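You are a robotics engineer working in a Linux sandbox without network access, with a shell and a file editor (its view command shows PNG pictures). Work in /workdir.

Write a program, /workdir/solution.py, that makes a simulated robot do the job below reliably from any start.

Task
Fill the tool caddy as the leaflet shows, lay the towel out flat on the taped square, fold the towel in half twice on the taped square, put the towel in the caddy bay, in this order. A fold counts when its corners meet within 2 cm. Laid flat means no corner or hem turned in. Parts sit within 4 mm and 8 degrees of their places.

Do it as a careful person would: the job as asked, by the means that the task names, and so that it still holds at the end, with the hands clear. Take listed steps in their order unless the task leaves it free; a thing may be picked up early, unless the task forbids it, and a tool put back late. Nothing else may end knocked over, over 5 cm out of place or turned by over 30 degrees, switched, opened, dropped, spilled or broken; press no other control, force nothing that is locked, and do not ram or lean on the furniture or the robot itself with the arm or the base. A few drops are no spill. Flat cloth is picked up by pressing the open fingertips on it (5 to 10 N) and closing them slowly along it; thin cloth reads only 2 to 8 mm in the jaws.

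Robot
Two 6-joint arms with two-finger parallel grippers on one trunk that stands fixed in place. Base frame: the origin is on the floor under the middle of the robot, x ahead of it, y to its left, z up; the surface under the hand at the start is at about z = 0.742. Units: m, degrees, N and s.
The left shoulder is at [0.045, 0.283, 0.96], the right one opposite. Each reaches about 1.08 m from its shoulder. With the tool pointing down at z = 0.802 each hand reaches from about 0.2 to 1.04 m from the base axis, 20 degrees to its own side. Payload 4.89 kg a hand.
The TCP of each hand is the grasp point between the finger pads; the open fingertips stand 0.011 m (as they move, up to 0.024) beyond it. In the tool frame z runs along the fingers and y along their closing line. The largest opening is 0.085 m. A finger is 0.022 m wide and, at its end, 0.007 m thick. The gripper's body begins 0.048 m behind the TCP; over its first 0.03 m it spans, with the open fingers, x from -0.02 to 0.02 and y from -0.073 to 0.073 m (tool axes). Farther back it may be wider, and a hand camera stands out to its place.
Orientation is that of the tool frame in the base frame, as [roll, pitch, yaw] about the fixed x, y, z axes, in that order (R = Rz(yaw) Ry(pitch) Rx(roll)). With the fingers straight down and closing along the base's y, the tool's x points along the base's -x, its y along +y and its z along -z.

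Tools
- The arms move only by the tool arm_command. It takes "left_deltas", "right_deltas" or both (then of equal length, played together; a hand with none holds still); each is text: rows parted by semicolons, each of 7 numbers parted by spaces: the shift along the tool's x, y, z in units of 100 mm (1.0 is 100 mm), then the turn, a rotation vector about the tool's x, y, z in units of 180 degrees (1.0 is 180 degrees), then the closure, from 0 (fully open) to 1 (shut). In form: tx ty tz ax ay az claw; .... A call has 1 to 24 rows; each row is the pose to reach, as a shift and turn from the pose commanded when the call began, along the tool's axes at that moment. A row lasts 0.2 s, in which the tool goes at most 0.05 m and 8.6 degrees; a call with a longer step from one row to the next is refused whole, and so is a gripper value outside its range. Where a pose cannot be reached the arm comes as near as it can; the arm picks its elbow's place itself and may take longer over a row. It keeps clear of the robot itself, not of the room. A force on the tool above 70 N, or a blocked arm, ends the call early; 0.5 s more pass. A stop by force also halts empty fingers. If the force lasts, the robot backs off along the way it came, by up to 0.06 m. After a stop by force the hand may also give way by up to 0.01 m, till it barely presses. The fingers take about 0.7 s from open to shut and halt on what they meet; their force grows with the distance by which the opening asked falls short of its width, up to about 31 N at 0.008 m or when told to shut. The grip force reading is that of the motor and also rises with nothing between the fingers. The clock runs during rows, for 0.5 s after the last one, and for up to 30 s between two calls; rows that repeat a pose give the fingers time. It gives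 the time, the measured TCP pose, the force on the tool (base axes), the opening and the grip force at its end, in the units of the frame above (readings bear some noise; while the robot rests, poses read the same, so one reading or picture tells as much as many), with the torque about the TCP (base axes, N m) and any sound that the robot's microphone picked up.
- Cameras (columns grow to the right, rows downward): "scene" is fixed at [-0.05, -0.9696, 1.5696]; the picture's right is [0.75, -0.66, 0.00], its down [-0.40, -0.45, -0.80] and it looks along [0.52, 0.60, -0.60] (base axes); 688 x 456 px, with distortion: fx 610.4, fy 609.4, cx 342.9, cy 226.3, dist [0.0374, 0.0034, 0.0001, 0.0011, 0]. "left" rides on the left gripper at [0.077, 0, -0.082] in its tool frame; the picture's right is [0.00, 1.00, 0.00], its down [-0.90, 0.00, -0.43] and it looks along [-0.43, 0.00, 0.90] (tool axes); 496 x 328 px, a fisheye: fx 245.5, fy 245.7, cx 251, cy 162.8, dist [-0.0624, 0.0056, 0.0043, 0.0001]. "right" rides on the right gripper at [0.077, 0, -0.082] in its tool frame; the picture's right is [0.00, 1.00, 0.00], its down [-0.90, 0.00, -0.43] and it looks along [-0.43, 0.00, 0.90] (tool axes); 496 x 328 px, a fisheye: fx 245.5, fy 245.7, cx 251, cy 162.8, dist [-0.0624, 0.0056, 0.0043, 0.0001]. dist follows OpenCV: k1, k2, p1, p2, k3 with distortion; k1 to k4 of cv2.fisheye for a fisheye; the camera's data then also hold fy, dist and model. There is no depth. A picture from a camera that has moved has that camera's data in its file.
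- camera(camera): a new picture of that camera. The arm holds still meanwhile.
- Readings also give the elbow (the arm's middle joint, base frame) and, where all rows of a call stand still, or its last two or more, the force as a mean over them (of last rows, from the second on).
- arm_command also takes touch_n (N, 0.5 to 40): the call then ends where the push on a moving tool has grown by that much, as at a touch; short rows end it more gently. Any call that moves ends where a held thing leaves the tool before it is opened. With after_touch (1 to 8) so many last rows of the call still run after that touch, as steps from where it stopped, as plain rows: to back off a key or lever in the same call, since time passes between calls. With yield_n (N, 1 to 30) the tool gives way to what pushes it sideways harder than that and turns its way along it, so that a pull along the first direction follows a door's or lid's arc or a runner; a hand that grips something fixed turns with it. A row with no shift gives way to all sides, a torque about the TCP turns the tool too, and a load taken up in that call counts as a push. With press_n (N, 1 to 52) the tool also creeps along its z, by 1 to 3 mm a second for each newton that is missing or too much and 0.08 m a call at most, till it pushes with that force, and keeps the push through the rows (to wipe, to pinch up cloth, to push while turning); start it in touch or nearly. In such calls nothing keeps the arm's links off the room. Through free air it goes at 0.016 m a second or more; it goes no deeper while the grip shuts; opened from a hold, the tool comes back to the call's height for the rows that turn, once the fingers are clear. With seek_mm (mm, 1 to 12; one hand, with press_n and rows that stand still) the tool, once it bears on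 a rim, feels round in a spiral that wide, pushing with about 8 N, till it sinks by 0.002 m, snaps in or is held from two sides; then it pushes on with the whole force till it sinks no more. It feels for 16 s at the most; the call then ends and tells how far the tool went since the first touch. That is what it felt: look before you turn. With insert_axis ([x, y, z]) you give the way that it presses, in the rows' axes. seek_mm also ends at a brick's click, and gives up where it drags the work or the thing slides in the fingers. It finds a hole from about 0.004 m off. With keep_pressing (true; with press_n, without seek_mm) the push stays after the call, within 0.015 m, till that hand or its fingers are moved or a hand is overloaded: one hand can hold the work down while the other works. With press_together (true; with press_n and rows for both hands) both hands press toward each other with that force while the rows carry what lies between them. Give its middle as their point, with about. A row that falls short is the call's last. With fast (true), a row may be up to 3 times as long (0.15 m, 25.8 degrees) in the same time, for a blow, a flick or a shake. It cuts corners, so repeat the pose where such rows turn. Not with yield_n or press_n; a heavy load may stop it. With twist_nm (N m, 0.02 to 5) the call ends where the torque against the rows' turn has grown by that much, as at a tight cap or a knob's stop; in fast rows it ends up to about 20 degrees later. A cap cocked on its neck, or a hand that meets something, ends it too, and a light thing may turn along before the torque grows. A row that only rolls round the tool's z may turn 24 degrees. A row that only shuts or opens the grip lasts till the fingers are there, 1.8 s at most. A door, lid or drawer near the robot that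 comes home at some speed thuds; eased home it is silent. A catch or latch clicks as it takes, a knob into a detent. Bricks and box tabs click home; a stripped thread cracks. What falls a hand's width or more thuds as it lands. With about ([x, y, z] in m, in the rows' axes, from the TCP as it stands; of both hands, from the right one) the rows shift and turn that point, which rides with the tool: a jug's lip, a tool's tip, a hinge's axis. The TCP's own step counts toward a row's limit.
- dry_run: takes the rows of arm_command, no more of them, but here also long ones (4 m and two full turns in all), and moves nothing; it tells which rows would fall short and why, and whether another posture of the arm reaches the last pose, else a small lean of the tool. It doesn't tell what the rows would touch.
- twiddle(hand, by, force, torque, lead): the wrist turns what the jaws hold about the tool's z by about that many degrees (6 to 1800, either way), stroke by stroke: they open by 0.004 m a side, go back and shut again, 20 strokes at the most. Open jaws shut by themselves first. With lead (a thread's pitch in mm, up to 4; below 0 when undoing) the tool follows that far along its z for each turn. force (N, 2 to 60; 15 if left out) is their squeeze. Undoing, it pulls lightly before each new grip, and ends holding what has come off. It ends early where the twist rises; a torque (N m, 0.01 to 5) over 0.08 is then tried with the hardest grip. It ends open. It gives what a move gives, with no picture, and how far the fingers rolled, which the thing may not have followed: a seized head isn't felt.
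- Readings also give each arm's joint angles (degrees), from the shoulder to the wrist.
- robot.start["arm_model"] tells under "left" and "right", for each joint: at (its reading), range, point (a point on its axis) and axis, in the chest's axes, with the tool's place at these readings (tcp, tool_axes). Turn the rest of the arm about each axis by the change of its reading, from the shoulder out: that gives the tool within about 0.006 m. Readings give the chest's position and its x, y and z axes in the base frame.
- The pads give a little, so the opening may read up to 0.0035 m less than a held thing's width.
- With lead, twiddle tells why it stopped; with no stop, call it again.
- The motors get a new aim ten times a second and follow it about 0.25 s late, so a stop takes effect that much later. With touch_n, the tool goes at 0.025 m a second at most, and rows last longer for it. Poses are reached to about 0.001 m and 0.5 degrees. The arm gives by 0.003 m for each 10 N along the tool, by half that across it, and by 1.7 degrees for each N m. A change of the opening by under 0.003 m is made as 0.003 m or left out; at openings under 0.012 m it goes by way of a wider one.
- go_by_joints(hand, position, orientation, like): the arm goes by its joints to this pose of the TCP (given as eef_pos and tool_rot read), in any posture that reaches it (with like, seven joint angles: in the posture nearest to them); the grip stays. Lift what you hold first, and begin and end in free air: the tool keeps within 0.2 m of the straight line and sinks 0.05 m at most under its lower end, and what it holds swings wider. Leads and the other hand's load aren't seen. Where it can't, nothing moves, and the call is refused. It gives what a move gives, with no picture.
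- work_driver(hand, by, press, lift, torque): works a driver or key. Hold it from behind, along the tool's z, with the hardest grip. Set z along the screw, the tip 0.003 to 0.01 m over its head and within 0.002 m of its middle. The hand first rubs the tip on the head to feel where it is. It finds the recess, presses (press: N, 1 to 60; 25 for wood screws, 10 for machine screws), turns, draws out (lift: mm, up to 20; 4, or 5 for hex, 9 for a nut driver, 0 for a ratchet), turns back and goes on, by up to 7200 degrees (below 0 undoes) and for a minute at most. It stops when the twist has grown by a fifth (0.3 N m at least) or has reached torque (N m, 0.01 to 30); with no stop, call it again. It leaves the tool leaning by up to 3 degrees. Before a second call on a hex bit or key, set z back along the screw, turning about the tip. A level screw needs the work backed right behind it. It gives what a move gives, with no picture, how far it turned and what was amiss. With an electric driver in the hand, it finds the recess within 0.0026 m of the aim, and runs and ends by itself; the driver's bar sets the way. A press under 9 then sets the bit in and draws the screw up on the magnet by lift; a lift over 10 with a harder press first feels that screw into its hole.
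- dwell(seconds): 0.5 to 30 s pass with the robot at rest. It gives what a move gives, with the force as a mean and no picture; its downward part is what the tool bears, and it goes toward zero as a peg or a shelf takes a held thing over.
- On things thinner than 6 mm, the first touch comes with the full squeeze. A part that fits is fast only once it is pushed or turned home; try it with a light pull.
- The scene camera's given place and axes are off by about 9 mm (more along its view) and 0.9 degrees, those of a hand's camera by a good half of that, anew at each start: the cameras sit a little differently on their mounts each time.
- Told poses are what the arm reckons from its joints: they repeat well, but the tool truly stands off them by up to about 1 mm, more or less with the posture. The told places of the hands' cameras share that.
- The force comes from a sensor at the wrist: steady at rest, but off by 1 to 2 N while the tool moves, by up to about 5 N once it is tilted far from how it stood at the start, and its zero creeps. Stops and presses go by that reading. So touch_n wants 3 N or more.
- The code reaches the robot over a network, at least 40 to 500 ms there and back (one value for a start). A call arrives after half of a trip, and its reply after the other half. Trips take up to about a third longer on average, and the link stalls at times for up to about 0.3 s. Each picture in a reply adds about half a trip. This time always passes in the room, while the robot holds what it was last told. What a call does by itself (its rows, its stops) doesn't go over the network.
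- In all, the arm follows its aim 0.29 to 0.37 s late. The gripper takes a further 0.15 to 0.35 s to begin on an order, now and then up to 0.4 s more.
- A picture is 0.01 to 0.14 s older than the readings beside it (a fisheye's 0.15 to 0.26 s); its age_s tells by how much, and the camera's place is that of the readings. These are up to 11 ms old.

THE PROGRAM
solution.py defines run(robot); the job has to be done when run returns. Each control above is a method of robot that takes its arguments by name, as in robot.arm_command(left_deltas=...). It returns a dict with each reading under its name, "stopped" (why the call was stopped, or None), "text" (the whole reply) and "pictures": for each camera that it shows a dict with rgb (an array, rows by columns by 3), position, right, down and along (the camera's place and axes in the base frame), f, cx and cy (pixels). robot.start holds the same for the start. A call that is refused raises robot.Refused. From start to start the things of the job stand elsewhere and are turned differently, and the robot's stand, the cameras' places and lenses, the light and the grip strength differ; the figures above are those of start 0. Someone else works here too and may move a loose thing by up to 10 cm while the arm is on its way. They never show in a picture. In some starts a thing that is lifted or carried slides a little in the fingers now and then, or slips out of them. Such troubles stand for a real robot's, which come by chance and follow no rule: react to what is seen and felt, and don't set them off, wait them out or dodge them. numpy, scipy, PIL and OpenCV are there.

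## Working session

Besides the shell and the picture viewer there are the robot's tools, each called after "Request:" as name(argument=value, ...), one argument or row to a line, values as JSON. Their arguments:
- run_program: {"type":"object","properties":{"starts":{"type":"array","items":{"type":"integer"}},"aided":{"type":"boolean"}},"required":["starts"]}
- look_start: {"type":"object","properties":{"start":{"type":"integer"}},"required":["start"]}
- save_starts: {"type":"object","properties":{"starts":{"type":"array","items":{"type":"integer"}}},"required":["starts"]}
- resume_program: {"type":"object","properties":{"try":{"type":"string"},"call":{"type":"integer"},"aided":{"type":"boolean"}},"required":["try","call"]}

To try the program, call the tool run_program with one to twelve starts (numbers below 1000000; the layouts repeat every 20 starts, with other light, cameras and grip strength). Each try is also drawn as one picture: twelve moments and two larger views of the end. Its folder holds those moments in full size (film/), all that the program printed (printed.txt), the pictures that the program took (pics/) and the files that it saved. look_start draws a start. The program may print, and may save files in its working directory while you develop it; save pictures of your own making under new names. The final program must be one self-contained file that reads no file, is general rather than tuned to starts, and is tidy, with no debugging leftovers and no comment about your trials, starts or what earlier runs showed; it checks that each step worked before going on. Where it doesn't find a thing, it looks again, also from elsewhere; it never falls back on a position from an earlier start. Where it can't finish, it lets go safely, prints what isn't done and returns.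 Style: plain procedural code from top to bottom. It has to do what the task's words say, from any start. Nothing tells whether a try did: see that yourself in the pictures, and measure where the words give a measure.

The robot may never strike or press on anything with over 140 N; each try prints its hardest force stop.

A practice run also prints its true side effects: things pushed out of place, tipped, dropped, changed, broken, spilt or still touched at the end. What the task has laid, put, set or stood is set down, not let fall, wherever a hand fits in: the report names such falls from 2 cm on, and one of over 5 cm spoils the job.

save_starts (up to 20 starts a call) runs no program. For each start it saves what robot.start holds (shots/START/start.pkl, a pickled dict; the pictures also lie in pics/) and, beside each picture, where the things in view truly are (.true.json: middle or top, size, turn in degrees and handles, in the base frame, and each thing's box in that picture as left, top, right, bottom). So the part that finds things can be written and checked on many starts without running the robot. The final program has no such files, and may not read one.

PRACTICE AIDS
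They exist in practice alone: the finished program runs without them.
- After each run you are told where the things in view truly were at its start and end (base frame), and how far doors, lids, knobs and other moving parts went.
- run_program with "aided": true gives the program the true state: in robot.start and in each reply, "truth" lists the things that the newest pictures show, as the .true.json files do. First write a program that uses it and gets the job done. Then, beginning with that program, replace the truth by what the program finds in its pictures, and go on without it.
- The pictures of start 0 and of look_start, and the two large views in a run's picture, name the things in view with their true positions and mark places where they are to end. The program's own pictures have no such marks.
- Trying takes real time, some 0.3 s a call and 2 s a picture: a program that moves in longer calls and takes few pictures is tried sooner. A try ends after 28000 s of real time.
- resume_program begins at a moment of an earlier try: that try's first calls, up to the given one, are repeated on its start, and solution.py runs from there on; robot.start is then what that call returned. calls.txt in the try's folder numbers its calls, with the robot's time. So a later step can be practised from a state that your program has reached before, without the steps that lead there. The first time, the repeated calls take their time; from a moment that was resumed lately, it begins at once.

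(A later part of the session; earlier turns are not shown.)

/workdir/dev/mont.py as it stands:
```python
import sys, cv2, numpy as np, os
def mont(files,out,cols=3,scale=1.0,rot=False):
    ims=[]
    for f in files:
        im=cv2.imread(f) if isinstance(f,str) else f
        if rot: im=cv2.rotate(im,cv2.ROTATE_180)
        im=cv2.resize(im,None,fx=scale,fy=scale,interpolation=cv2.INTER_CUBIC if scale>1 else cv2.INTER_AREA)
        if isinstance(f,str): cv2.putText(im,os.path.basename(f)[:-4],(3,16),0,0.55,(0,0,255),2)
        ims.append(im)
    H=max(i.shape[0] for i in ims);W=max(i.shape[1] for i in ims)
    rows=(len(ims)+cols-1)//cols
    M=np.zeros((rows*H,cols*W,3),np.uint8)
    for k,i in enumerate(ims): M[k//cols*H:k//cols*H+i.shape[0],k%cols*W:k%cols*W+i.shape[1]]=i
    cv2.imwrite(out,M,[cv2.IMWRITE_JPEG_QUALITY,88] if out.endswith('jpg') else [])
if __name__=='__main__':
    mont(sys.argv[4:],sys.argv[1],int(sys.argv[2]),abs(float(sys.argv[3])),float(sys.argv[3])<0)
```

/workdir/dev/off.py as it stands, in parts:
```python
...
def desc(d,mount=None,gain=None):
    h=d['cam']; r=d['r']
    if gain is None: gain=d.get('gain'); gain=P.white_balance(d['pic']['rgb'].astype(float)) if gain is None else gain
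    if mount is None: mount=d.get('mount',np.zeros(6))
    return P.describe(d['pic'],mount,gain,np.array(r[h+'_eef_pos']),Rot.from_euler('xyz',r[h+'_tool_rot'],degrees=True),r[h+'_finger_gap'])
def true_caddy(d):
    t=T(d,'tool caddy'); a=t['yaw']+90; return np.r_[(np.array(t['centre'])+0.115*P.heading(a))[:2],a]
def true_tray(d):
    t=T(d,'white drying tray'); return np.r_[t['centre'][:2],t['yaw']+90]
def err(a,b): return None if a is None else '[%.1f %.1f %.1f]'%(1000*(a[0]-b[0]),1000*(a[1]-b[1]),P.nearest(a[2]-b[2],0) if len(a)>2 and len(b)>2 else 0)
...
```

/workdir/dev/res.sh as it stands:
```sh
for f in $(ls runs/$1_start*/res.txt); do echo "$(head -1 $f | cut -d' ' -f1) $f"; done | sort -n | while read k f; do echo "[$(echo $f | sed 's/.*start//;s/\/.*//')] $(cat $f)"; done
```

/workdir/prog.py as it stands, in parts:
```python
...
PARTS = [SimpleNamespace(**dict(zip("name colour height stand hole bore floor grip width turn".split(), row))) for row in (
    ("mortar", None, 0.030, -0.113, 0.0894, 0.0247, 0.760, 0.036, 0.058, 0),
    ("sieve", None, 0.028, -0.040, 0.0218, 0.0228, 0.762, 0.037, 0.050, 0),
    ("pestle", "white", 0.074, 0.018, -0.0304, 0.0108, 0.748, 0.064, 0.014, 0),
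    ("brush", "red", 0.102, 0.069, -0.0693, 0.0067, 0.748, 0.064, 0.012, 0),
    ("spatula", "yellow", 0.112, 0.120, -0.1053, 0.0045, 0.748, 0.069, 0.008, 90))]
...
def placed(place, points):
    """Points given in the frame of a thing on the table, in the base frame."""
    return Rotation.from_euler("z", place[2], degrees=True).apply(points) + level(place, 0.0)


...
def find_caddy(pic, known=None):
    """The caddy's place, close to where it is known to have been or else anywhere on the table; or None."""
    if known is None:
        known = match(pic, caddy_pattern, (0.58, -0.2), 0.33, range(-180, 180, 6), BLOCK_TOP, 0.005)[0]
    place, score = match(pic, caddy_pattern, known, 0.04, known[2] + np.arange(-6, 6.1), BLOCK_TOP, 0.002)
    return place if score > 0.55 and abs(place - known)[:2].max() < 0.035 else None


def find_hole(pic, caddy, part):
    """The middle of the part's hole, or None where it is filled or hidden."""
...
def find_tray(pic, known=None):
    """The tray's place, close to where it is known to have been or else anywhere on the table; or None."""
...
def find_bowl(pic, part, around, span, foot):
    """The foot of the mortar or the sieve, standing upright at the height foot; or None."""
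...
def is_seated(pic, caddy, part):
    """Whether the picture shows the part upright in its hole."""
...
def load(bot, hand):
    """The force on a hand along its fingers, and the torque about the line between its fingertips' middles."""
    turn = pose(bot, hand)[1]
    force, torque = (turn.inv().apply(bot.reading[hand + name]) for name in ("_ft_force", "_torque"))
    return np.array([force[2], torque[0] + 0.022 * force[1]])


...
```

Request:
run_program(
  starts=[320,321,322,323,325,326,327,330,332,335,337,338],
  aided=true,
)

```text
start 320: the program ran to its end; ended at 440 s after 257 calls; force stops 0; side effects: none; picture: runs/045_start320/film.png
truly, at the start (base frame, m): tool caddy middle [0.571, -0.225, 0.756], turned -93.0 degrees; agate mortar middle [0.483, -0.424, 0.761], turned -94.0 degrees; brass sieve middle [0.556, -0.428, 0.76], turned -94.0 degrees; agate pestle middle [0.613, -0.432, 0.783], turned -94.0 degrees; powder brush middle [0.664, -0.436, 0.797], turned -94.0 degrees; micro spatula middle [0.715, -0.439, 0.802], turned -94.0 degrees; towel middle [0.616, 0.095, 0.76], its own corners [[0.59, 0.02, 0.743], [0.549, 0.111, 0.743], [0.603, 0.226, 0.743], [0.725, 0.074, 0.743]], 30% lying open; taped square top [0.65, 0.16, 0.742], turned -90.0 degrees; caddy bay top [0.534, -0.223, 0.746], turned -93.0 degrees; white drying tray middle [0.595, -0.431, 0.754], turned -94.0 degrees; grinding kit leaflet middle [0.891, -0.361, 0.875], turned -95.0 degrees
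truly, at the end (base frame, m): tool caddy middle [0.571, -0.224, 0.756], turned -93.0 degrees; agate mortar middle [0.691, -0.139, 0.775], turned -2.0 degrees; brass sieve middle [0.687, -0.207, 0.776], turned -1.0 degrees; agate pestle middle [0.685, -0.258, 0.785], turned -2.0 degrees; powder brush middle [0.683, -0.298, 0.799], turned -1.0 degrees; micro spatula middle [0.681, -0.335, 0.804], turned -93.0 degrees; towel middle [0.525, -0.236, 0.757], its own corners [[0.601, -0.306, 0.751], [0.592, -0.305, 0.747], [0.603, -0.306, 0.747], [0.603, -0.307, 0.749]], 21% lying open; taped square top [0.65, 0.16, 0.742], turned -90.0 degrees; caddy bay top [0.535, -0.223, 0.746], turned -93.0 degrees; white drying tray middle [0.595, -0.431, 0.754], turned -94.0 degrees; grinding kit leaflet middle [0.891, -0.361, 0.875], turned -95.0 degrees

start 321: the program ran to its end; ended at 209 s after 104 calls; force stops 0; side effects: none; picture: runs/045_start321/film.png
truly, at the start (base frame, m): tool caddy middle [0.624, -0.077, 0.756], turned -93.0 degrees; agate mortar middle [0.478, -0.285, 0.761], turned -90.0 degrees; brass sieve middle [0.551, -0.286, 0.76], turned -90.0 degrees; agate pestle middle [0.609, -0.286, 0.783], turned -90.0 degrees; powder brush middle [0.66, -0.286, 0.797], turned -90.0 degrees; micro spatula middle [0.711, -0.286, 0.802], turned -90.0 degrees; towel middle [0.535, 0.241, 0.759], its own corners [[0.491, 0.153, 0.743], [0.51, 0.292, 0.751], [0.501, 0.405, 0.743], [0.678, 0.206, 0.743]], 36% lying open; taped square top [0.65, 0.31, 0.742], turned -90.0 degrees; caddy bay top [0.588, -0.075, 0.746], turned -93.0 degrees; white drying tray middle [0.591, -0.286, 0.754], turned -90.0 degrees; grinding kit leaflet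 middle [0.919, -0.189, 0.875], turned -88.0 degrees
truly, at the end (base frame, m): tool caddy middle [0.624, -0.076, 0.756], turned -93.0 degrees; agate mortar middle [0.743, 0.008, 0.775], turned -3.0 degrees; brass sieve middle [0.74, -0.06, 0.776], turned -4.0 degrees; agate pestle middle [0.737, -0.111, 0.785], turned -3.0 degrees; powder brush middle [0.735, -0.15, 0.799], turned -2.0 degrees; micro spatula middle [0.711, -0.286, 0.802], turned -90.0 degrees; towel middle [0.535, 0.241, 0.759], its own corners [[0.491, 0.153, 0.743], [0.51, 0.292, 0.751], [0.501, 0.405, 0.743], [0.678, 0.206, 0.743]], 36% lying open; taped square top [0.65, 0.31, 0.742], turned -90.0 degrees; caddy bay top [0.588, -0.074, 0.746], turned -93.0 degrees; white drying tray middle [0.591, -0.286, 0.754], turned -90.0 degrees; grinding kit leaflet middle [0.919, -0.189, 0.875], turned -88.0 degrees

start 322: the program ran to its end; ended at 459 s after 231 calls; force stops 0; side effects: none; picture: runs/045_start322/film.png
truly, at the start (base frame, m): tool caddy middle [0.447, -0.068, 0.756], turned -161.0 degrees; agate mortar middle [0.327, -0.325, 0.761], turned -90.0 degrees; brass sieve middle [0.4, -0.325, 0.76], turned -90.0 degrees; agate pestle middle [0.458, -0.325, 0.783], turned -90.0 degrees; powder brush middle [0.509, -0.325, 0.797], turned -90.0 degrees; micro spatula middle [0.56, -0.325, 0.802], turned -90.0 degrees; towel middle [0.4, 0.183, 0.759], its own corners [[0.331, 0.112, 0.743], [0.33, 0.197, 0.762], [0.423, 0.341, 0.743], [0.489, 0.111, 0.764]], 33% lying open; taped square top [0.5, 0.26, 0.742], turned -90.0 degrees; caddy bay top [0.435, -0.034, 0.746], turned -161.0 degrees; grinding kit leaflet middle [0.755, -0.2, 0.875], turned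 -98.0 degrees; white drying tray middle [0.44, -0.325, 0.754], turned -90.0 degrees
truly, at the end (base frame, m): tool caddy middle [0.447, -0.068, 0.756], turned -161.0 degrees; agate mortar middle [0.569, -0.148, 0.775], turned -72.0 degrees; brass sieve middle [0.505, -0.171, 0.776], turned -71.0 degrees; agate pestle middle [0.457, -0.187, 0.785], turned -71.0 degrees; powder brush middle [0.419, -0.2, 0.799], turned -71.0 degrees; micro spatula middle [0.386, -0.212, 0.804], turned -161.0 degrees; towel middle [0.424, -0.047, 0.757], its own corners [[0.501, -0.103, 0.763], [0.437, -0.064, 0.753], [0.514, -0.073, 0.747], [0.524, -0.091, 0.755]], 24% lying open; taped square top [0.5, 0.26, 0.742], turned -90.0 degrees; caddy bay top [0.435, -0.034, 0.746], turned -161.0 degrees; white drying tray middle [0.44, -0.325, 0.754], turned -90.0 degrees; grinding kit leaflet middle [0.755, -0.2, 0.875], turned -98.0 degrees

start 323: the program ran to its end; ended at 366 s after 216 calls; force stops 0; side effects: none; picture: runs/045_start323/film.png
truly, at the start (base frame, m): tool caddy middle [0.522, -0.098, 0.756], turned 178.0 degrees; agate mortar middle [0.377, -0.325, 0.761], turned -90.0 degrees; brass sieve middle [0.45, -0.325, 0.76], turned -90.0 degrees; agate pestle middle [0.508, -0.325, 0.783], turned -90.0 degrees; powder brush middle [0.559, -0.325, 0.797], turned -90.0 degrees; micro spatula middle [0.61, -0.325, 0.802], turned -90.0 degrees; towel middle [0.438, 0.155, 0.758], its own corners [[0.396, 0.101, 0.743], [0.373, 0.196, 0.757], [0.438, 0.306, 0.743], [0.537, 0.076, 0.743]], 32% lying open; taped square top [0.55, 0.26, 0.742], turned -90.0 degrees; caddy bay top [0.524, -0.062, 0.746], turned 178.0 degrees; white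 drying tray middle [0.49, -0.325, 0.754], turned -90.0 degrees; grinding kit leaflet middle [0.825, -0.132, 0.875], turned -96.0 degrees
truly, at the end (base frame, m): tool caddy middle [0.522, -0.098, 0.756], turned 178.0 degrees; agate mortar middle [0.607, -0.217, 0.775], turned -92.0 degrees; brass sieve middle [0.54, -0.214, 0.776], turned -93.0 degrees; agate pestle middle [0.488, -0.211, 0.785], turned -93.0 degrees; powder brush middle [0.449, -0.211, 0.799], turned -92.0 degrees; micro spatula middle [0.412, -0.209, 0.804], turned 179.0 degrees; towel middle [0.646, 0.302, 0.748], its own corners [[0.594, 0.265, 0.759], [0.751, 0.264, 0.743], [0.756, 0.272, 0.743], [0.751, 0.257, 0.753]], 27% lying open; taped square top [0.55, 0.26, 0.742], turned -90.0 degrees; caddy bay top [0.524, -0.062, 0.746], turned 178.0 degrees; white drying tray middle [0.489, -0.325, 0.754], turned -90.0 degrees

start 325: the program ran to its end; ended at 439 s after 240 calls; force stops 0; side effects: none; picture: runs/045_start325/film.png
truly, at the start (base frame, m): tool caddy middle [0.594, -0.176, 0.756], turned -94.0 degrees; agate mortar middle [0.485, -0.382, 0.761], turned -92.0 degrees; brass sieve middle [0.558, -0.384, 0.76], turned -92.0 degrees; agate pestle middle [0.616, -0.386, 0.783], turned -92.0 degrees; powder brush middle [0.667, -0.387, 0.797], turned -92.0 degrees; micro spatula middle [0.718, -0.389, 0.802], turned -92.0 degrees; towel middle [0.582, 0.112, 0.759], its own corners [[0.569, 0.026, 0.743], [0.506, 0.14, 0.769], [0.523, 0.265, 0.743], [0.676, 0.093, 0.743]], 33% lying open; taped square top [0.65, 0.21, 0.742], turned -90.0 degrees; caddy bay top [0.557, -0.173, 0.746], turned -94.0 degrees; grinding kit leaflet middle [0.918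, -0.289, 0.875], turned -76.0 degrees; white drying tray middle [0.598, -0.385, 0.754], turned -92.0 degrees
truly, at the end (base frame, m): tool caddy middle [0.594, -0.174, 0.756], turned -94.0 degrees; agate mortar middle [0.715, -0.092, 0.775], turned -4.0 degrees; brass sieve middle [0.709, -0.161, 0.776], turned -3.0 degrees; agate pestle middle [0.706, -0.212, 0.785], turned -3.0 degrees; powder brush middle [0.703, -0.251, 0.799], turned -3.0 degrees; micro spatula middle [0.701, -0.287, 0.804], turned -93.0 degrees; towel middle [0.55, -0.181, 0.753], its own corners [[0.628, -0.258, 0.752], [0.618, -0.259, 0.747], [0.63, -0.25, 0.748], [0.632, -0.255, 0.749]], 25% lying open; taped square top [0.65, 0.21, 0.742], turned -90.0 degrees; caddy bay top [0.557, -0.171, 0.746], turned -94.0 degrees; white drying tray middle [0.598, -0.385, 0.754], turned -92.0 degrees; grinding kit leaflet middle [0.918, -0.289, 0.875], turned -76.0 degrees

start 326: the program ran to its end; ended at 146 s after 85 calls; force stops 0; side effects: none; picture: runs/045_start326/film.png
truly, at the start (base frame, m): tool caddy middle [0.627, -0.119, 0.756], turned -92.0 degrees; agate mortar middle [0.485, -0.328, 0.761], turned -91.0 degrees; brass sieve middle [0.558, -0.329, 0.76], turned -91.0 degrees; agate pestle middle [0.616, -0.329, 0.783], turned -91.0 degrees; powder brush middle [0.667, -0.33, 0.797], turned -91.0 degrees; micro spatula middle [0.718, -0.33, 0.802], turned -91.0 degrees; towel middle [0.572, 0.261, 0.759], its own corners [[0.525, 0.195, 0.743], [0.511, 0.3, 0.743], [0.59, 0.402, 0.743], [0.658, 0.211, 0.743]], 32% lying open; taped square top [0.65, 0.26, 0.742], turned -90.0 degrees; caddy bay top [0.591, -0.117, 0.746], turned -92.0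 degrees; white drying tray middle [0.598, -0.329, 0.754], turned -91.0 degrees; grinding kit leaflet middle [0.914, -0.254, 0.875], turned -93.0 degrees
truly, at the end (base frame, m): tool caddy middle [0.627, -0.117, 0.756], turned -92.0 degrees; agate mortar middle [0.745, -0.031, 0.775], turned -1.0 degrees; brass sieve middle [0.743, -0.097, 0.776], turned -1.0 degrees; agate pestle middle [0.616, -0.329, 0.783], turned -91.0 degrees; powder brush middle [0.667, -0.33, 0.797], turned -91.0 degrees; micro spatula middle [0.718, -0.33, 0.802], turned -91.0 degrees; towel middle [0.572, 0.261, 0.759], its own corners [[0.525, 0.195, 0.743], [0.511, 0.3, 0.743], [0.59, 0.402, 0.743], [0.658, 0.211, 0.743]], 32% lying open; taped square top [0.65, 0.26, 0.742], turned -90.0 degrees; caddy bay top [0.591, -0.116, 0.746], turned -92.0 degrees; white drying tray middle [0.598, -0.329, 0.754], turned -91.0 degrees; grinding kit leaflet middle [0.914, -0.254, 0.875], turned -93.0 degrees

start 327: the program ran to its end; ended at 396 s after 223 calls; force stops 0; side effects: none; picture: runs/045_start327/film.png
truly, at the start (base frame, m): tool caddy middle [0.609, -0.26, 0.756], turned -100.0 degrees; agate mortar middle [0.486, -0.478, 0.761], turned -88.0 degrees; brass sieve middle [0.559, -0.475, 0.76], turned -88.0 degrees; agate pestle middle [0.617, -0.473, 0.783], turned -88.0 degrees; powder brush middle [0.668, -0.471, 0.797], turned -88.0 degrees; micro spatula middle [0.719, -0.469, 0.802], turned -88.0 degrees; towel middle [0.59, 0.035, 0.759], its own corners [[0.546, -0.03, 0.743], [0.525, 0.073, 0.756], [0.586, 0.193, 0.744], [0.682, -0.026, 0.743]], 32% lying open; taped square top [0.65, 0.11, 0.742], turned -90.0 degrees; caddy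 bay top [0.573, -0.253, 0.746], turned -100.0 degrees; white drying tray middle [0.599, -0.474, 0.754], turned -88.0 degrees; grinding kit leaflet middle [0.918, -0.371, 0.875], turned -95.0 degrees
truly, at the end (base frame, m): tool caddy middle [0.611, -0.259, 0.756], turned -100.0 degrees; agate mortar middle [0.74, -0.191, 0.775], turned -11.0 degrees; brass sieve middle [0.728, -0.258, 0.776], turned -9.0 degrees; agate pestle middle [0.719, -0.309, 0.785], turned -9.0 degrees; powder brush middle [0.712, -0.347, 0.799], turned 19.0 degrees; micro spatula middle [0.706, -0.382, 0.804], turned -101.0 degrees; towel middle [0.672, 0.197, 0.748], its own corners [[0.81, 0.027, 0.743], [0.523, 0.057, 0.743], [0.523, 0.352, 0.75], [0.766, 0.229, 0.743]], 72% lying open; taped square top [0.65, 0.11, 0.742], turned -90.0 degrees; caddy bay top [0.575, -0.252, 0.746], turned -100.0 degrees

start 330: the program ran to its end; ended at 426 s after 247 calls; force stops 0; side effects: none; picture: runs/045_start330/film.png
truly, at the start (base frame, m): tool caddy middle [0.629, -0.278, 0.756], turned -94.0 degrees; agate mortar middle [0.527, -0.475, 0.761], turned -90.0 degrees; brass sieve middle [0.6, -0.475, 0.76], turned -90.0 degrees; agate pestle middle [0.658, -0.475, 0.783], turned -90.0 degrees; powder brush middle [0.709, -0.475, 0.797], turned -90.0 degrees; micro spatula middle [0.76, -0.475, 0.802], turned -90.0 degrees; towel middle [0.677, 0.07, 0.758], its own corners [[0.62, 0.022, 0.743], [0.6, 0.106, 0.754], [0.714, 0.229, 0.743], [0.776, -0.017, 0.743]], 36% lying open; taped square top [0.7, 0.11, 0.742], turned -90.0 degrees; caddy bay top [0.593, -0.275, 0.746], turned -94.0 degrees; white drying tray middle [0.64, -0.475, 0.754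], turned -90.0 degrees
truly, at the end (base frame, m): tool caddy middle [0.63, -0.276, 0.756], turned -94.0 degrees; agate mortar middle [0.752, -0.196, 0.775], turned -3.0 degrees; brass sieve middle [0.746, -0.264, 0.776], turned -4.0 degrees; agate pestle middle [0.742, -0.314, 0.785], turned -4.0 degrees; powder brush middle [0.74, -0.354, 0.799], turned -3.0 degrees; micro spatula middle [0.737, -0.39, 0.804], turned -94.0 degrees; towel middle [0.588, -0.286, 0.753], its own corners [[0.665, -0.366, 0.754], [0.658, -0.363, 0.747], [0.666, -0.356, 0.747], [0.666, -0.361, 0.752]], 25% lying open; taped square top [0.7, 0.11, 0.742], turned -90.0 degrees; caddy bay top [0.594, -0.274, 0.746], turned -94.0 degrees; white drying tray middle [0.64, -0.475, 0.754], turned -90.0 degrees; grinding kit leaflet middle [0.972, -0.339, 0.875], turned -87.0 degrees

start 332: the program ran to its end; ended at 454 s after 237 calls; force stops 0; side effects: none; picture: runs/045_start332/film.png
truly, at the start (base frame, m): tool caddy middle [0.461, -0.128, 0.756], turned -94.0 degrees; agate mortar middle [0.338, -0.327, 0.761], turned -89.0 degrees; brass sieve middle [0.411, -0.326, 0.76], turned -89.0 degrees; agate pestle middle [0.469, -0.325, 0.783], turned -89.0 degrees; powder brush middle [0.52, -0.324, 0.797], turned -89.0 degrees; micro spatula middle [0.571, -0.323, 0.802], turned -89.0 degrees; towel middle [0.404, 0.161, 0.759], its own corners [[0.346, 0.117, 0.743], [0.35, 0.208, 0.75], [0.454, 0.306, 0.744], [0.504, 0.074, 0.743]], 33% lying open; taped square top [0.5, 0.26, 0.742], turned -90.0 degrees; caddy bay top [0.424, -0.126, 0.746], turned -94.0 degrees; grinding kit leaflet middle [0.765, -0.224, 0.875], turned -93.0 degrees; white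 drying tray middle [0.451, -0.325, 0.754], turned -89.0 degrees
truly, at the end (base frame, m): tool caddy middle [0.459, -0.128, 0.756], turned -94.0 degrees; agate mortar middle [0.579, -0.046, 0.775], turned -4.0 degrees; brass sieve middle [0.574, -0.113, 0.776], turned -3.0 degrees; agate pestle middle [0.571, -0.166, 0.785], turned -3.0 degrees; powder brush middle [0.568, -0.205, 0.799], turned -3.0 degrees; micro spatula middle [0.566, -0.241, 0.804], turned -93.0 degrees; towel middle [0.402, -0.127, 0.754], its own corners [[0.472, -0.213, 0.755], [0.477, -0.199, 0.747], [0.478, -0.188, 0.748], [0.477, -0.207, 0.752]], 25% lying open; taped square top [0.5, 0.26, 0.742], turned -90.0 degrees; caddy bay top [0.422, -0.126, 0.746], turned -94.0 degrees; white drying tray middle [0.451, -0.325, 0.754], turned -89.0 degrees; grinding kit leaflet middle [0.765, -0.224, 0.875], turned -93.0 degrees

start 335: the program ran to its end; ended at 459 s after 237 calls; force stops 0; side effects: none; picture: runs/045_start335/film.png
truly, at the start (base frame, m): tool caddy middle [0.485, -0.073, 0.756], turned -90.0 degrees; agate mortar middle [0.38, -0.28, 0.761], turned -85.0 degrees; brass sieve middle [0.452, -0.273, 0.76], turned -85.0 degrees; agate pestle middle [0.51, -0.268, 0.783], turned -85.0 degrees; powder brush middle [0.561, -0.263, 0.797], turned -85.0 degrees; micro spatula middle [0.612, -0.259, 0.802], turned -85.0 degrees; towel middle [0.524, 0.289, 0.759], its own corners [[0.472, 0.219, 0.743], [0.515, 0.357, 0.744], [0.541, 0.442, 0.743], [0.606, 0.214, 0.743]], 30% lying open; taped square top [0.55, 0.31, 0.742], turned -90.0 degrees; caddy bay top [0.448, -0.073, 0.746], turned -90.0 degrees; grinding kit leaflet middle [0.797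, -0.072, 0.875], turned -83.0 degrees; white drying tray middle [0.492, -0.269, 0.754], turned -85.0 degrees
truly, at the end (base frame, m): tool caddy middle [0.485, -0.073, 0.756], turned -90.0 degrees; agate mortar middle [0.6, 0.017, 0.775], turned 0.0 degrees; brass sieve middle [0.6, -0.051, 0.776], turned 0.0 degrees; agate pestle middle [0.6, -0.103, 0.785], turned 2.0 degrees; powder brush middle [0.599, -0.141, 0.799], turned 1.0 degrees; micro spatula middle [0.599, -0.177, 0.804], turned -90.0 degrees; towel middle [0.444, -0.08, 0.754], its own corners [[0.528, -0.15, 0.757], [0.524, -0.144, 0.747], [0.533, -0.146, 0.748], [0.53, -0.147, 0.75]], 25% lying open; taped square top [0.55, 0.31, 0.742], turned -90.0 degrees; caddy bay top [0.448, -0.073, 0.746], turned -90.0 degrees; white drying tray middle [0.492, -0.269, 0.754], turned -85.0 degrees; grinding kit leaflet middle [0.797, -0.072, 0.875], turned -83.0 degrees

start 337: the program ran to its end; ended at 497 s after 279 calls; force stops 0; side effects: none; picture: runs/045_start337/film.png
truly, at the start (base frame, m): tool caddy middle [0.656, -0.13, 0.756], turned -86.0 degrees; agate mortar middle [0.527, -0.325, 0.761], turned -90.0 degrees; brass sieve middle [0.6, -0.325, 0.76], turned -90.0 degrees; agate pestle middle [0.658, -0.325, 0.783], turned -90.0 degrees; powder brush middle [0.709, -0.325, 0.797], turned -90.0 degrees; micro spatula middle [0.76, -0.325, 0.802], turned -90.0 degrees; towel middle [0.584, 0.196, 0.758], its own corners [[0.53, 0.137, 0.743], [0.538, 0.246, 0.762], [0.601, 0.358, 0.743], [0.66, 0.128, 0.743]], 32% lying open; taped square top [0.7, 0.26, 0.742], turned -90.0 degrees; caddy bay top [0.62, -0.132, 0.746], turned -86.0 degrees; white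 drying tray middle [0.64, -0.325, 0.754], turned -90.0 degrees; grinding kit leaflet middle [0.998, -0.182, 0.875], turned -104.0 degrees
truly, at the end (base frame, m): tool caddy middle [0.659, -0.127, 0.756], turned -86.0 degrees; agate mortar middle [0.768, -0.029, 0.775], turned 3.0 degrees; brass sieve middle [0.772, -0.098, 0.776], turned 11.0 degrees; agate pestle middle [0.776, -0.148, 0.785], turned 4.0 degrees; powder brush middle [0.778, -0.188, 0.799], turned 4.0 degrees; micro spatula middle [0.782, -0.223, 0.804], turned -85.0 degrees; towel middle [0.629, -0.138, 0.754], its own corners [[0.715, -0.206, 0.76], [0.709, -0.199, 0.747], [0.717, -0.188, 0.747], [0.718, -0.206, 0.751]], 25% lying open; taped square top [0.7, 0.26, 0.742], turned -90.0 degrees; caddy bay top [0.623, -0.129, 0.746], turned -86.0 degrees; white drying tray middle [0.64, -0.325, 0.754], turned -90.0 degrees; grinding kit leaflet middle [0.998, -0.182, 0.875], turned -104.0 degrees

start 338: the program ran to its end; ended at 444 s after 245 calls; force stops 0; side effects: none; picture: runs/045_start338/film.png
truly, at the start (base frame, m): tool caddy middle [0.602, -0.076, 0.756], turned -89.0 degrees; agate mortar middle [0.48, -0.279, 0.761], turned -91.0 degrees; brass sieve middle [0.553, -0.28, 0.76], turned -91.0 degrees; agate pestle middle [0.611, -0.281, 0.783], turned -91.0 degrees; powder brush middle [0.662, -0.282, 0.797], turned -91.0 degrees; micro spatula middle [0.713, -0.282, 0.802], turned -91.0 degrees; towel middle [0.532, 0.275, 0.758], its own corners [[0.473, 0.214, 0.743], [0.475, 0.334, 0.756], [0.536, 0.43, 0.743], [0.63, 0.195, 0.743]], 33% lying open; taped square top [0.65, 0.31, 0.742], turned -90.0 degrees; caddy bay top [0.566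, -0.077, 0.746], turned -89.0 degrees; white drying tray middle [0.593, -0.281, 0.754], turned -91.0 degrees; grinding kit leaflet middle [0.928, -0.083, 0.875], turned -99.0 degrees
truly, at the end (base frame, m): tool caddy middle [0.602, -0.077, 0.756], turned -89.0 degrees; agate mortar middle [0.715, 0.015, 0.775], turned 2.0 degrees; brass sieve middle [0.716, -0.052, 0.776], turned 2.0 degrees; agate pestle middle [0.718, -0.105, 0.785], turned 2.0 degrees; powder brush middle [0.718, -0.144, 0.799], turned 3.0 degrees; micro spatula middle [0.719, -0.179, 0.804], turned -87.0 degrees; towel middle [0.547, -0.083, 0.757], its own corners [[0.639, -0.157, 0.751], [0.615, -0.113, 0.747], [0.642, -0.136, 0.747], [0.641, -0.155, 0.747]], 23% lying open; taped square top [0.65, 0.31, 0.742], turned -90.0 degrees; caddy bay top [0.566, -0.078, 0.746], turned -89.0 degrees; white drying tray middle [0.593, -0.281, 0.754], turned -91.0 degrees; grinding kit leaflet middle [0.928, -0.083, 0.875], turned -99.0 degrees
```

```bash
cd /workdir; bash dev/res.sh 045
```

```text
[325] 0 q 0
parts [0,1] [-1,-1] [-1,0] [-1,0] [0,0] t196
lay True z[1,1,1,2] open 0.98 top 11 g[29,40]
  ONCE  [-2,5,1] [-1,5,2] top 10 len [182,178] g[29,29]
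  pre   [5,1,2] [10,8,13] [2,6,18] S13/18 g[97,58]
  TWICE [5,1,2] [11,6,9] [5,4,11] S12/14
  pre   [10,12,5] [12,9,14] [3,2,30] S15/27 g[50]
  BAY   [11,10,6] [14,5,7] [10,2,10] S15/15 centre [-6,-7] t439
[323] 1 q 1
parts [1,0] [0,0] [-1,0] [0,0] [0,-1] t184
lay True z[1,1,1,1] open 0.98 top 10 g[33,30]
  ONCE  [-4,8,0] [-3,7,2] top 10 len [181,178] g[30,30]
  pre   [9,5,1] [-2,-6,10] [-133,81,17] S161/161 g[44,22]
  TWICE [8,4,1] [-4,-6,11] [-135,80,17] S162/162
[335] 2 q 0
parts [0,1] [0,0] [0,0] [-1,1] [-1,1] t202
lay True z[1,1,1,2] open 0.97 top 10 g[29,29]
  ONCE  [0,4,2] [-4,6,2] top 10 len [178,178] g[29,29]
  pre   [5,0,2] [5,5,12] [-5,1,19] S11/19 g[47,61]
  TWICE [5,-1,2] [6,2,9] [1,1,12] S6/11
  pre   [9,-3,5] [5,-3,9] [2,-7,20] S9/17 g[65]
  BAY   [9,-2,6] [6,-3,8] [4,-6,15] S9/12 centre [-7,-5] t458
[330] 3 q 1
parts [1,-1] [0,-2] [-1,0] [0,-1] [0,-1] t201
lay True z[1,3,2,2] open 0.98 top 8 g[23,29]
  ONCE  [-3,5,0] [-5,6,2] top 10 len [183,177] g[29,29]
  pre   [8,2,1] [16,29,8] [4,18,7] S33/33 g[32,41]
  TWICE [8,2,1] [17,28,5] [5,16,4] S33/33
  pre   [6,9,5] [1,11,31] [-5,0,28] S14/28 g[75]
FAILED Unfinished('an arm was stopped on its way')
[326] 4 q 0
FAILED Unfinished('the sieve was not found')
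[327] 5 q 1
parts [0,0] [0,0] [0,0] [0,0] [0,1] t192
lay False z[1,1,1,3] open 0.75 top 43 g[28,28]
lay False z[1,1,1,1] open 0.80 top 17 g[32,36]
lay False z[1,1,4,1] open 0.81 top 19 g[32,43]
lay False z[1,1,8,1] open 0.72 top 28 g[28,24]
FAILED Unfinished('an arm was stopped on its way')
[322] 6 q 0
parts [0,0] [1,0] [1,1] [1,0] [1,1] t197
lay True z[1,13,1,1] open 0.97 top 13 g[29,25]
  ONCE  [1,23,0] [-5,6,2] top 16 len [163,181] g[25,29]
  pre   [22,-3,1] [22,-17,17] [3,-16,26] S27/34 g[32,65]
  TWICE [22,-1,1] [24,-15,18] [4,-16,22] S28/32
  pre   [70,-33,5] [73,-54,13] [46,-58,23] S90/90 g[36]
  BAY   [69,-35,5] [72,-55,13] [47,-59,21] S91/91 centre [9,-12] t458
[332] 7 q 1
parts [-1,1] [-1,1] [-1,0] [-1,0] [0,0] t203
lay True z[1,7,2,2] open 0.99 top 10 g[24,27]
  ONCE  [-3,5,0] [-5,3,2] top 11 len [180,179] g[24,27]
  pre   [5,3,2] [5,2,12] [-2,-5,15] S10/16 g[56,52]
  TWICE [6,2,2] [5,0,9] [1,-6,12] S10/14
  pre   [-7,2,6] [-1,-7,21] [-7,-15,32] S17/31 g[60]
  BAY   [0,11,6] [1,-8,10] [-4,-14,13] S25/26 centre [-19,0] t453
[321] 8 q 0
FAILED Unfinished('the spatula was not found')
[320] 9 q 1
parts [0,2] [0,1] [1,2] [1,1] [1,0] t177
lay False z[1,1,1,4] open 0.96 top 16 g[84,25]
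lay True z[1,1,1,17] open 0.98 top 17 g[28,31]
  ONCE  [0,2,1] [0,4,4] top 9 len [183,174] g[28,25]
  pre   [3,-1,2] [6,3,11] [1,3,16] S6/15 g[45,53]
  TWICE [2,0,3] [6,2,8] [1,2,9] S6/9
  pre   [11,-1,5] [11,-1,7] [9,-2,10] S11/11 g[56]
  BAY   [11,0,5] [11,-1,7] [9,-1,9] S11/11 centre [-10,-11] t439
[337] 10 q 0
parts [1,1] [0,-1] [0,1] [-1,0] [1,1] t222
lay False z[1,1,2,2] open 0.94 top 28 g[23,31]
lay True z[1,1,1,1] open 0.96 top 15 g[27,23]
  ONCE  [-3,-3,2] [0,1,2] top 15 len [182,180] g[27,23]
  pre   [2,3,2] [-3,-4,15] [-12,-2,21] S15/24 g[62,82]
  TWICE [3,3,2] [-2,-6,11] [-4,0,11] S10/13
  pre   [8,13,5] [9,-5,16] [3,-4,28] S18/29 g[47]
  BAY   [9,10,5] [8,-8,9] [5,-7,18] S18/22 centre [5,-4] t497
[338] 11 q 1
parts [0,1] [-1,1] [0,0] [0,0] [0,1] t198
lay True z[1,1,1,2] open 0.98 top 10 g[28,25]
  ONCE  [0,6,1] [0,7,2] top 8 len [178,179] g[28,37]
  pre   [6,1,2] [9,-6,9] [6,-4,17] S11/17 g[47,28]
  TWICE [6,1,1] [10,-6,7] [9,-4,12] S12/14
  pre   [24,-23,6] [23,-42,5] [20,-47,19] S50/52 g[59]
  BAY   [26,-24,5] [24,-43,5] [22,-45,9] S50/50 centre [-18,-1] t444
```

```bash
cd /workdir; for s in 326 321; do echo == $s; grep -v '^ *$' runs/045_start$s/log.txt | tail -42 | cut -c1-130 | grep -v '^  File\|^    '; done; for s in 330 327; do echo == $s;  grep -B3 -A14 Traceback runs/045_start$s/log.txt | cut -c1-330 | grep -v '^    '; done
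```

```text
== 326
 69   pic 22 right search
 70  123.2  211 locate_part-sieve  r [0.8066,-0.0939,0.8918] F[-0.3,-0.5,-0.1] gap 0.0848 g0  
 71   pic 23 right locate_part-sieve
 72  126.3  216 search             r [0.6384,-0.2401,1.1039] F[-0.4,0.7,-0.4] gap 0.0848 g0  
 73   pic 24 right search
 74  129.7  220 locate_part-sieve  r [0.807,-0.094,0.8917] F[0.0,0.0,0.1] gap 0.0848 g0  
 75   pic 25 right locate_part-sieve
 76  132.8  225 search             r [0.6389,-0.2402,1.1041] F[0.0,0.4,-0.4] gap 0.0848 g0  
 77   pic 26 right search
 78  136.0  230 locate_part-sieve  r [0.8076,-0.0938,0.8918] F[-0.5,0.2,0.3] gap 0.0848 g0  
 79   pic 27 right locate_part-sieve
 80  139.1  234 search             r [0.6383,-0.2401,1.1037] F[-0.5,0.0,0.0] gap 0.0848 g0  
 81   pic 28 right search
 82  142.3  240 locate_part-sieve  r [0.8073,-0.0927,0.8925] F[0.0,-0.5,0.3] gap 0.0848 g0  
 83   pic 29 right locate_part-sieve
 84  145.5  243 search             r [0.6372,-0.2403,1.1038] F[-0.8,0.5,0.0] gap 0.0848 g0  
 85   pic 30 right search
Traceback (most recent call last):
prog.Unfinished: the sieve was not found
## FAILED Unfinished('the sieve was not found')
== 321
 88  187.0  278 insert_part-brush  r [0.7349,-0.1502,0.8114] F[0.2,-0.2,1.4] gap 0.0120 g36 {'touch_n': 4} ["stopped in row 16 (ri
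 89  188.7  281 let_go_of_part-brush r [0.7349,-0.1502,0.8114] F[0.2,0.2,0.2] gap 0.0284 g0  
 90  190.4  282 let_go_of_part-brush r [0.7346,-0.1502,0.9] F[-0.2,-0.5,0.0] gap 0.0284 g0  
 91  192.6  284 check_seat-brush   r [0.7365,-0.134,0.8979] F[-0.5,-0.3,0.5] gap 0.0848 g0  
 92   pic 22 right check_seat-brush
 93  195.8  289 locate_part-spatula r [0.7107,-0.2292,0.8934] F[-0.8,0.5,0.0] gap 0.0848 g0  
 94   pic 23 right locate_part-spatula
 95  198.2  293 locate_part-spatula r [0.7106,-0.2293,0.893] F[0.1,-0.3,0.8] gap 0.0848 g0  
 96   pic 24 right locate_part-spatula
 97  200.7  296 locate_part-spatula r [0.7107,-0.2295,0.8926] F[-0.6,0.7,0.2] gap 0.0848 g0  
 98   pic 25 right locate_part-spatula
 99  203.1  300 locate_part-spatula r [0.7107,-0.2296,0.8929] F[-0.9,-0.3,1.0] gap 0.0848 g0  
100   pic 26 right locate_part-spatula
101  205.5  304 locate_part-spatula r [0.7103,-0.2287,0.8939] F[-0.3,0.0,1.0] gap 0.0848 g0  
102   pic 27 right locate_part-spatula
103  207.9  308 locate_part-spatula r [0.7109,-0.2295,0.8925] F[0.1,-0.3,1.2] gap 0.0848 g0  
104   pic 28 right locate_part-spatula
Traceback (most recent call last):
prog.Unfinished: the spatula was not found
## FAILED Unfinished('the spatula was not found')
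== 330
245  422.1  968 pat                l [0.6546,-0.3467,0.7754] F[-0.9,1.0,7.4] T[0.04,0.14,-0.01] R[169.7,11.2,84.6] gap 0.0000 g16 {'press_n': 7} 
246  423.3  973 pat                l [0.6543,-0.3464,0.8115] F[1.2,0.1,-0.1] gap 0.0000 g17  
247  426.3  978 third              l [0.6644,-0.3143,0.9385] F[1.1,0.3,-0.4] gap 0.0568 g0  ['left hand out of reach, approached as far as the arm can: row 10 (row 10: joint 3 at its end (1 is at the shoulder); short by 0.004 m and 4.0 degrees)']
Traceback (most recent call last):
  File "/workdir/dev/wrap.py", line 57, in guarded
  File "solution.py", line 7, in job
  File "/workdir/dev/job4.py", line 53, in whole
  File "/workdir/dev/job4.py", line 48, in third
  File "/workdir/prog.py", line 268, in look_from
== 327
## lay False z[1,1,8,1] open 0.72 top 28 g[28,24]
222  390.1  879 hover              l [0.6036,0.2579,1.0957] F[0.6,-1.2,-0.2] gap 0.0853 g0 | r [0.3995,-0.4694,1.018] F[-0.1,0.0,-0.3] gap 0.0853 g0  
223  396.1  885 hover              l [0.7816,0.5801,0.8721] F[0.5,-0.6,0.4] gap 0.0504 g0 | r [0.7409,0.3987,0.936] F[-3.0,-1.0,1.8] gap 0.0484 g0  ['right hand out of reach, approached as far as the arm can: row 22 (row 22: joint 3 at its end (1 is at the shoulder); short by 0.012 m and 2.0 degrees)']
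Traceback (most recent call last):
  File "/workdir/dev/wrap.py", line 57, in guarded
  File "solution.py", line 7, in job
  File "/workdir/dev/job4.py", line 51, in whole
  File "/workdir/prog.py", line 990, in lay_flat
  File "/workdir/prog.py", line 961, in spread
```

```bash
cd /workdir; cat dev/raw.py dev/off.py; ls runs/045_start326 | head -40; grep -n 'sieve' runs/045_start326/log.txt | head -24 | cut -c1-200
```

```text
import sys,glob,pickle,cv2,numpy as np,os,re
sys.path.insert(0,'/workdir/dev')
# raw.py cols scale 'runglob:regex' ...   (raw pictures side by side) 
cols=int(sys.argv[1]); sc=float(sys.argv[2]); ims=[]
for a in sys.argv[3:]:
    run,rx=a.split(':')
    for dr in sorted(glob.glob('/workdir/runs/'+run),key=lambda s:int(s.split('start')[1])):
        for f in sorted(glob.glob(dr+'/p*.pkl')):
            if not re.search(rx,os.path.basename(f)): continue
            d=pickle.load(open(f,'rb')); im=d['pic']['rgb'][...,::-1].copy()
            if d['cam']=='scene': im=im[40:328+40,60:496+60] if not os.environ.get('CROP') else cv2.resize(im[eval(os.environ['CROP'])],(496,328),interpolation=cv2.INTER_CUBIC)
            im=cv2.resize(im,None,fx=sc,fy=sc,interpolation=cv2.INTER_AREA if sc<1 else cv2.INTER_CUBIC)
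            cv2.putText(im,dr.split('start')[1]+' '+os.path.basename(f)[5:-4],(3,14),0,0.5,(0,255,255),1); ims.append(im)
while len(ims)%cols: ims.append(np.zeros_like(ims[0]))
cv2.imwrite('/workdir/v/a.png',np.vstack([np.hstack(ims[i:i+cols]) for i in range(0,len(ims),cols)]))
import sys; sys.path.insert(0,'/workdir'); sys.path.insert(0,'/workdir/dev')
import prog as P, numpy as np, cv2, time, glob, pickle
from vis0 import load,T,N,top,virt
from mont import mont
from scipy.spatial.transform import Rotation as Rot
def desc(d,mount=None,gain=None):
    h=d['cam']; r=d['r']
    if gain is None: gain=d.get('gain'); gain=P.white_balance(d['pic']['rgb'].astype(float)) if gain is None else gain
    if mount is None: mount=d.get('mount',np.zeros(6))
    return P.describe(d['pic'],mount,gain,np.array(r[h+'_eef_pos']),Rot.from_euler('xyz',r[h+'_tool_rot'],degrees=True),r[h+'_finger_gap'])
def true_caddy(d):
    t=T(d,'tool caddy'); a=t['yaw']+90; return np.r_[(np.array(t['centre'])+0.115*P.heading(a))[:2],a]
def true_tray(d):
    t=T(d,'white drying tray'); return np.r_[t['centre'][:2],t['yaw']+90]
def err(a,b): return None if a is None else '[%.1f %.1f %.1f]'%(1000*(a[0]-b[0]),1000*(a[1]-b[1]),P.nearest(a[2]-b[2],0) if len(a)>2 and len(b)>2 else 0)
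def classes(p):
    im=p.white[...,None]*[220,220,220]+p.blue[...,None]*[255,0,0]+p.green[...,None]*[0,160,0]+p.yellow[...,None]*[0,255,255]+p.red[...,None]*[0,0,255]
    return (im.clip(0,255)*(0.4+0.6*p.free[...,None])).astype(np.uint8)
def shown(p): return ((p.rgb[...,::-1]*200).clip(0,255)*(0.5+0.5*p.free[...,None])+(1-p.free[...,None])*[60,0,60]).clip(0,255).astype(np.uint8)
calls.txt
film
film.png
log.txt
p001_right_search.pkl
p002_right_calibrate_right.pkl
p003_right_calibrate_right.pkl
p004_right_calibrate_right.pkl
p005_right_calibrate_right.pkl
p006_right_calibrate_right.pkl
p007_right_calibrate_right.pkl
p008_right_search.pkl
p009_right_locate_part-mortar.pkl
p010_right_locate_hole-mortar.pkl
p011_right_check_seat-mortar.pkl
p012_right_check_seat-mortar.pkl
p013_right_locate_part-sieve.pkl
p014_right_locate_hole-sieve.pkl
p015_right_locate_hole-sieve.pkl
p016_right_check_seat-sieve.pkl
p017_right_check_seat-sieve.pkl
p018_right_check_seat-sieve.pkl
p019_right_locate_part-sieve.pkl
p020_right_search.pkl
p021_right_locate_part-sieve.pkl
p022_right_search.pkl
p023_right_locate_part-sieve.pkl
p024_right_search.pkl
p025_right_locate_part-sieve.pkl
p026_right_search.pkl
p027_right_locate_part-sieve.pkl
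p028_right_search.pkl
p029_right_locate_part-sieve.pkl
p030_right_search.pkl
pics
printed.txt
prog_used.py
res.txt
solution.py
38: 37   64.2  112 locate_part-sieve  r [0.6184,-0.3305,0.8925] F[0.2,0.2,0.3] gap 0.0852 g0  
39: 38   pic 13 right locate_part-sieve
40: 39   66.5  116 pick_part-sieve    r [0.5598,-0.3279,0.8038] F[0.2,0.1,0.8] gap 0.0800 g0  
41: 40   68.2  118 pick_part-sieve    r [0.5609,-0.3283,0.7821] F[-0.1,0.1,0.3] gap 0.0800 g0 {'touch_n': 6} 
42: 41   69.9  121 pick_part-sieve    r [0.56,-0.3289,0.7831] F[0.3,-0.5,0.2] gap 0.0580 g0  
43: 42   72.1  125 pick_part-sieve    r [0.5599,-0.3289,0.7832] F[0.3,-0.7,0.0] gap 0.0500 g41  
44: 43   73.8  128 pick_part-sieve    r [0.5597,-0.329,0.8139] F[0.3,-0.5,-0.9] gap 0.0500 g42  
45: 44   75.3  130 pick_part-sieve    r [0.5593,-0.3289,0.9016] F[0.2,0.2,-0.8] gap 0.0500 g41  
46: 45   78.6  138 locate_hole-sieve  r [0.7474,-0.0377,0.9024] F[0.5,-0.1,-0.9] gap 0.0500 g41  
47: 46   pic 14 right locate_hole-sieve
48: 47   80.9  143 locate_hole-sieve  r [0.747,0.0033,0.9024] F[-0.1,-0.3,-0.6] gap 0.0500 g41  
49: 48   pic 15 right locate_hole-sieve
50: 49   84.1  150 insert_part-sieve  r [0.7445,-0.1001,0.8287] F[0.3,-0.3,0.1] gap 0.0500 g42  
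51: 50   85.8  153 insert_part-sieve  r [0.7435,-0.1006,0.81] F[-0.2,0.2,-0.5] gap 0.0500 g42 {'touch_n': 4} 
52: 51   87.4  155 insert_part-sieve  r [0.7438,-0.1004,0.8071] F[-0.2,-0.3,0.4] gap 0.0500 g41 {'touch_n': 4} ["stopped in row 4 (right hand): the force on the tool changed by as much as was asked; t
53: 52   90.3  161 insert_part-sieve  r [0.7439,-0.0998,0.8064] F[-0.6,-0.2,3.7] T[-0.06,0.03,-0.01] R[-179.7,0.1,-92.3] gap 0.0500 g42 {'press_n': 5} 
54: 53   97.2  173 insert_part-sieve  r [0.7434,-0.097,0.7989] F[-0.1,-0.3,0.4] T[0.02,0.02,0.01] R[-179.7,1.4,-91.1] gap 0.0500 g41 {'press_n': 8, 'seek_mm': 4} ['the right tool went since the first 
55: 54   98.7  175 let_go_of_part-sieve r [0.7434,-0.097,0.7989] F[-0.1,-0.4,0.1] gap 0.0660 g0  
56: 55  100.5  177 let_go_of_part-sieve r [0.7433,-0.097,0.9001] F[0.0,-0.1,-0.1] gap 0.0660 g0  
57: 56  101.8  178 check_seat-sieve   r [0.7452,-0.0834,0.898] F[0.1,-0.4,0.1] gap 0.0848 g0  
58: 57   pic 16 right check_seat-sieve
59: 58  104.1  183 check_seat-sieve   r [0.7454,-0.0424,0.8984] F[0.5,-0.4,0.0] gap 0.0848 g0  
60: 59   pic 17 right check_seat-sieve
61: 60  106.4  187 check_seat-sieve   r [0.7452,-0.0788,0.8977] F[0.0,0.1,0.2] gap 0.0848 g0  
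```

```bash
cd /workdir; python3 dev/raw.py 3 1 '045_start326:p01[1456789]' '045_start321:p02[34]'; cd dev; cat > o13.py <<'EOF'
from off import *
for n in ('014','015','016','017','018','021'):
    d=pickle.load(open(glob.glob('/workdir/runs/045_start326/p%s*'%n)[0],'rb')); p=desc(d); c=true_caddy(d)
    print(n,d['mount'].round(4),d['gain'].round(4),err(P.find_caddy(p,c),c),'hole',err(P.find_hole(p,c,P.PARTS[1]),P.placed(c,[0,P.PARTS[1].hole,0.77])),'seat',P.is_seated(p,c,P.PARTS[1]),P.find_bowl(p,P.PARTS[1],P.placed(c,[0,P.PARTS[1].hole,0.762]),0.015,0.762))
for n in range(23,29):
    d=pickle.load(open(glob.glob('/workdir/runs/045_start321/p%03d*'%n)[0],'rb')); p=desc(d); c=true_tray(d)
    print(n,err(P.find_tray(p,c),c))
EOF
python3 o13.py; grep -n 'pic' /workdir/runs/045_start321/log.txt | tail -12
```

```text
014 [-0.0009  0.0016 -0.005   0.0023  0.0014  0.0015] [0.0052 0.0055 0.0059] [2.0 24.0 -1.0] hole [1.4 1.2 0.0] seat False None
015 [-0.0009  0.0016 -0.005   0.0023  0.0014  0.0015] [0.0052 0.0055 0.0059] [4.0 2.0 2.0] hole [1.3 1.5 0.0] seat False None
016 [-0.0009  0.0016 -0.005   0.0023  0.0014  0.0015] [0.0052 0.0055 0.0059] [2.0 18.0 0.0] hole None seat True [ 0.74417618 -0.09732261  0.762     ]
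017 [-0.0009  0.0016 -0.005   0.0023  0.0014  0.0015] [0.0052 0.0055 0.0059] [2.0 26.0 1.0] hole None seat True [ 0.74369757 -0.09749934  0.762     ]
018 [-0.0009  0.0016 -0.005   0.0023  0.0014  0.0015] [0.0052 0.0055 0.0059] [2.0 20.0 0.0] hole None seat True [ 0.74390015 -0.09713204  0.762     ]
021 [-0.0009  0.0016 -0.005   0.0023  0.0014  0.0015] [0.0052 0.0055 0.0059] [2.0 2.0 0.0] hole None seat True [ 0.74399337 -0.09699079  0.762     ]
23 [-0.7 -0.2 -0.2]
24 [-0.7 0.1 -0.2]
25 [-0.7 0.0 -0.2]
26 [-0.5 0.2 -0.2]
27 [-0.7 -0.0 -0.2]
28 [-0.3 0.2 -0.2]
83: 82  172.4  256 pick_part-brush    r [0.6597,-0.2864,0.8397] F[-0.3,-0.1,-0.3] gap 0.0120 g36  
84: 83  174.1  258 pick_part-brush    r [0.66,-0.2863,0.9287] F[0.3,0.1,0.1] gap 0.0120 g36  
86: 85   pic 21 right locate_hole-brush
93: 92   pic 22 right check_seat-brush
95: 94   pic 23 right locate_part-spatula
97: 96   pic 24 right locate_part-spatula
99: 98   pic 25 right locate_part-spatula
101:100   pic 26 right locate_part-spatula
103:102   pic 27 right locate_part-spatula
105:104   pic 28 right locate_part-spatula
123:    foot = pick_part(bot, part)
124:  File "/workdir/prog.py", line 528, in pick_part
```

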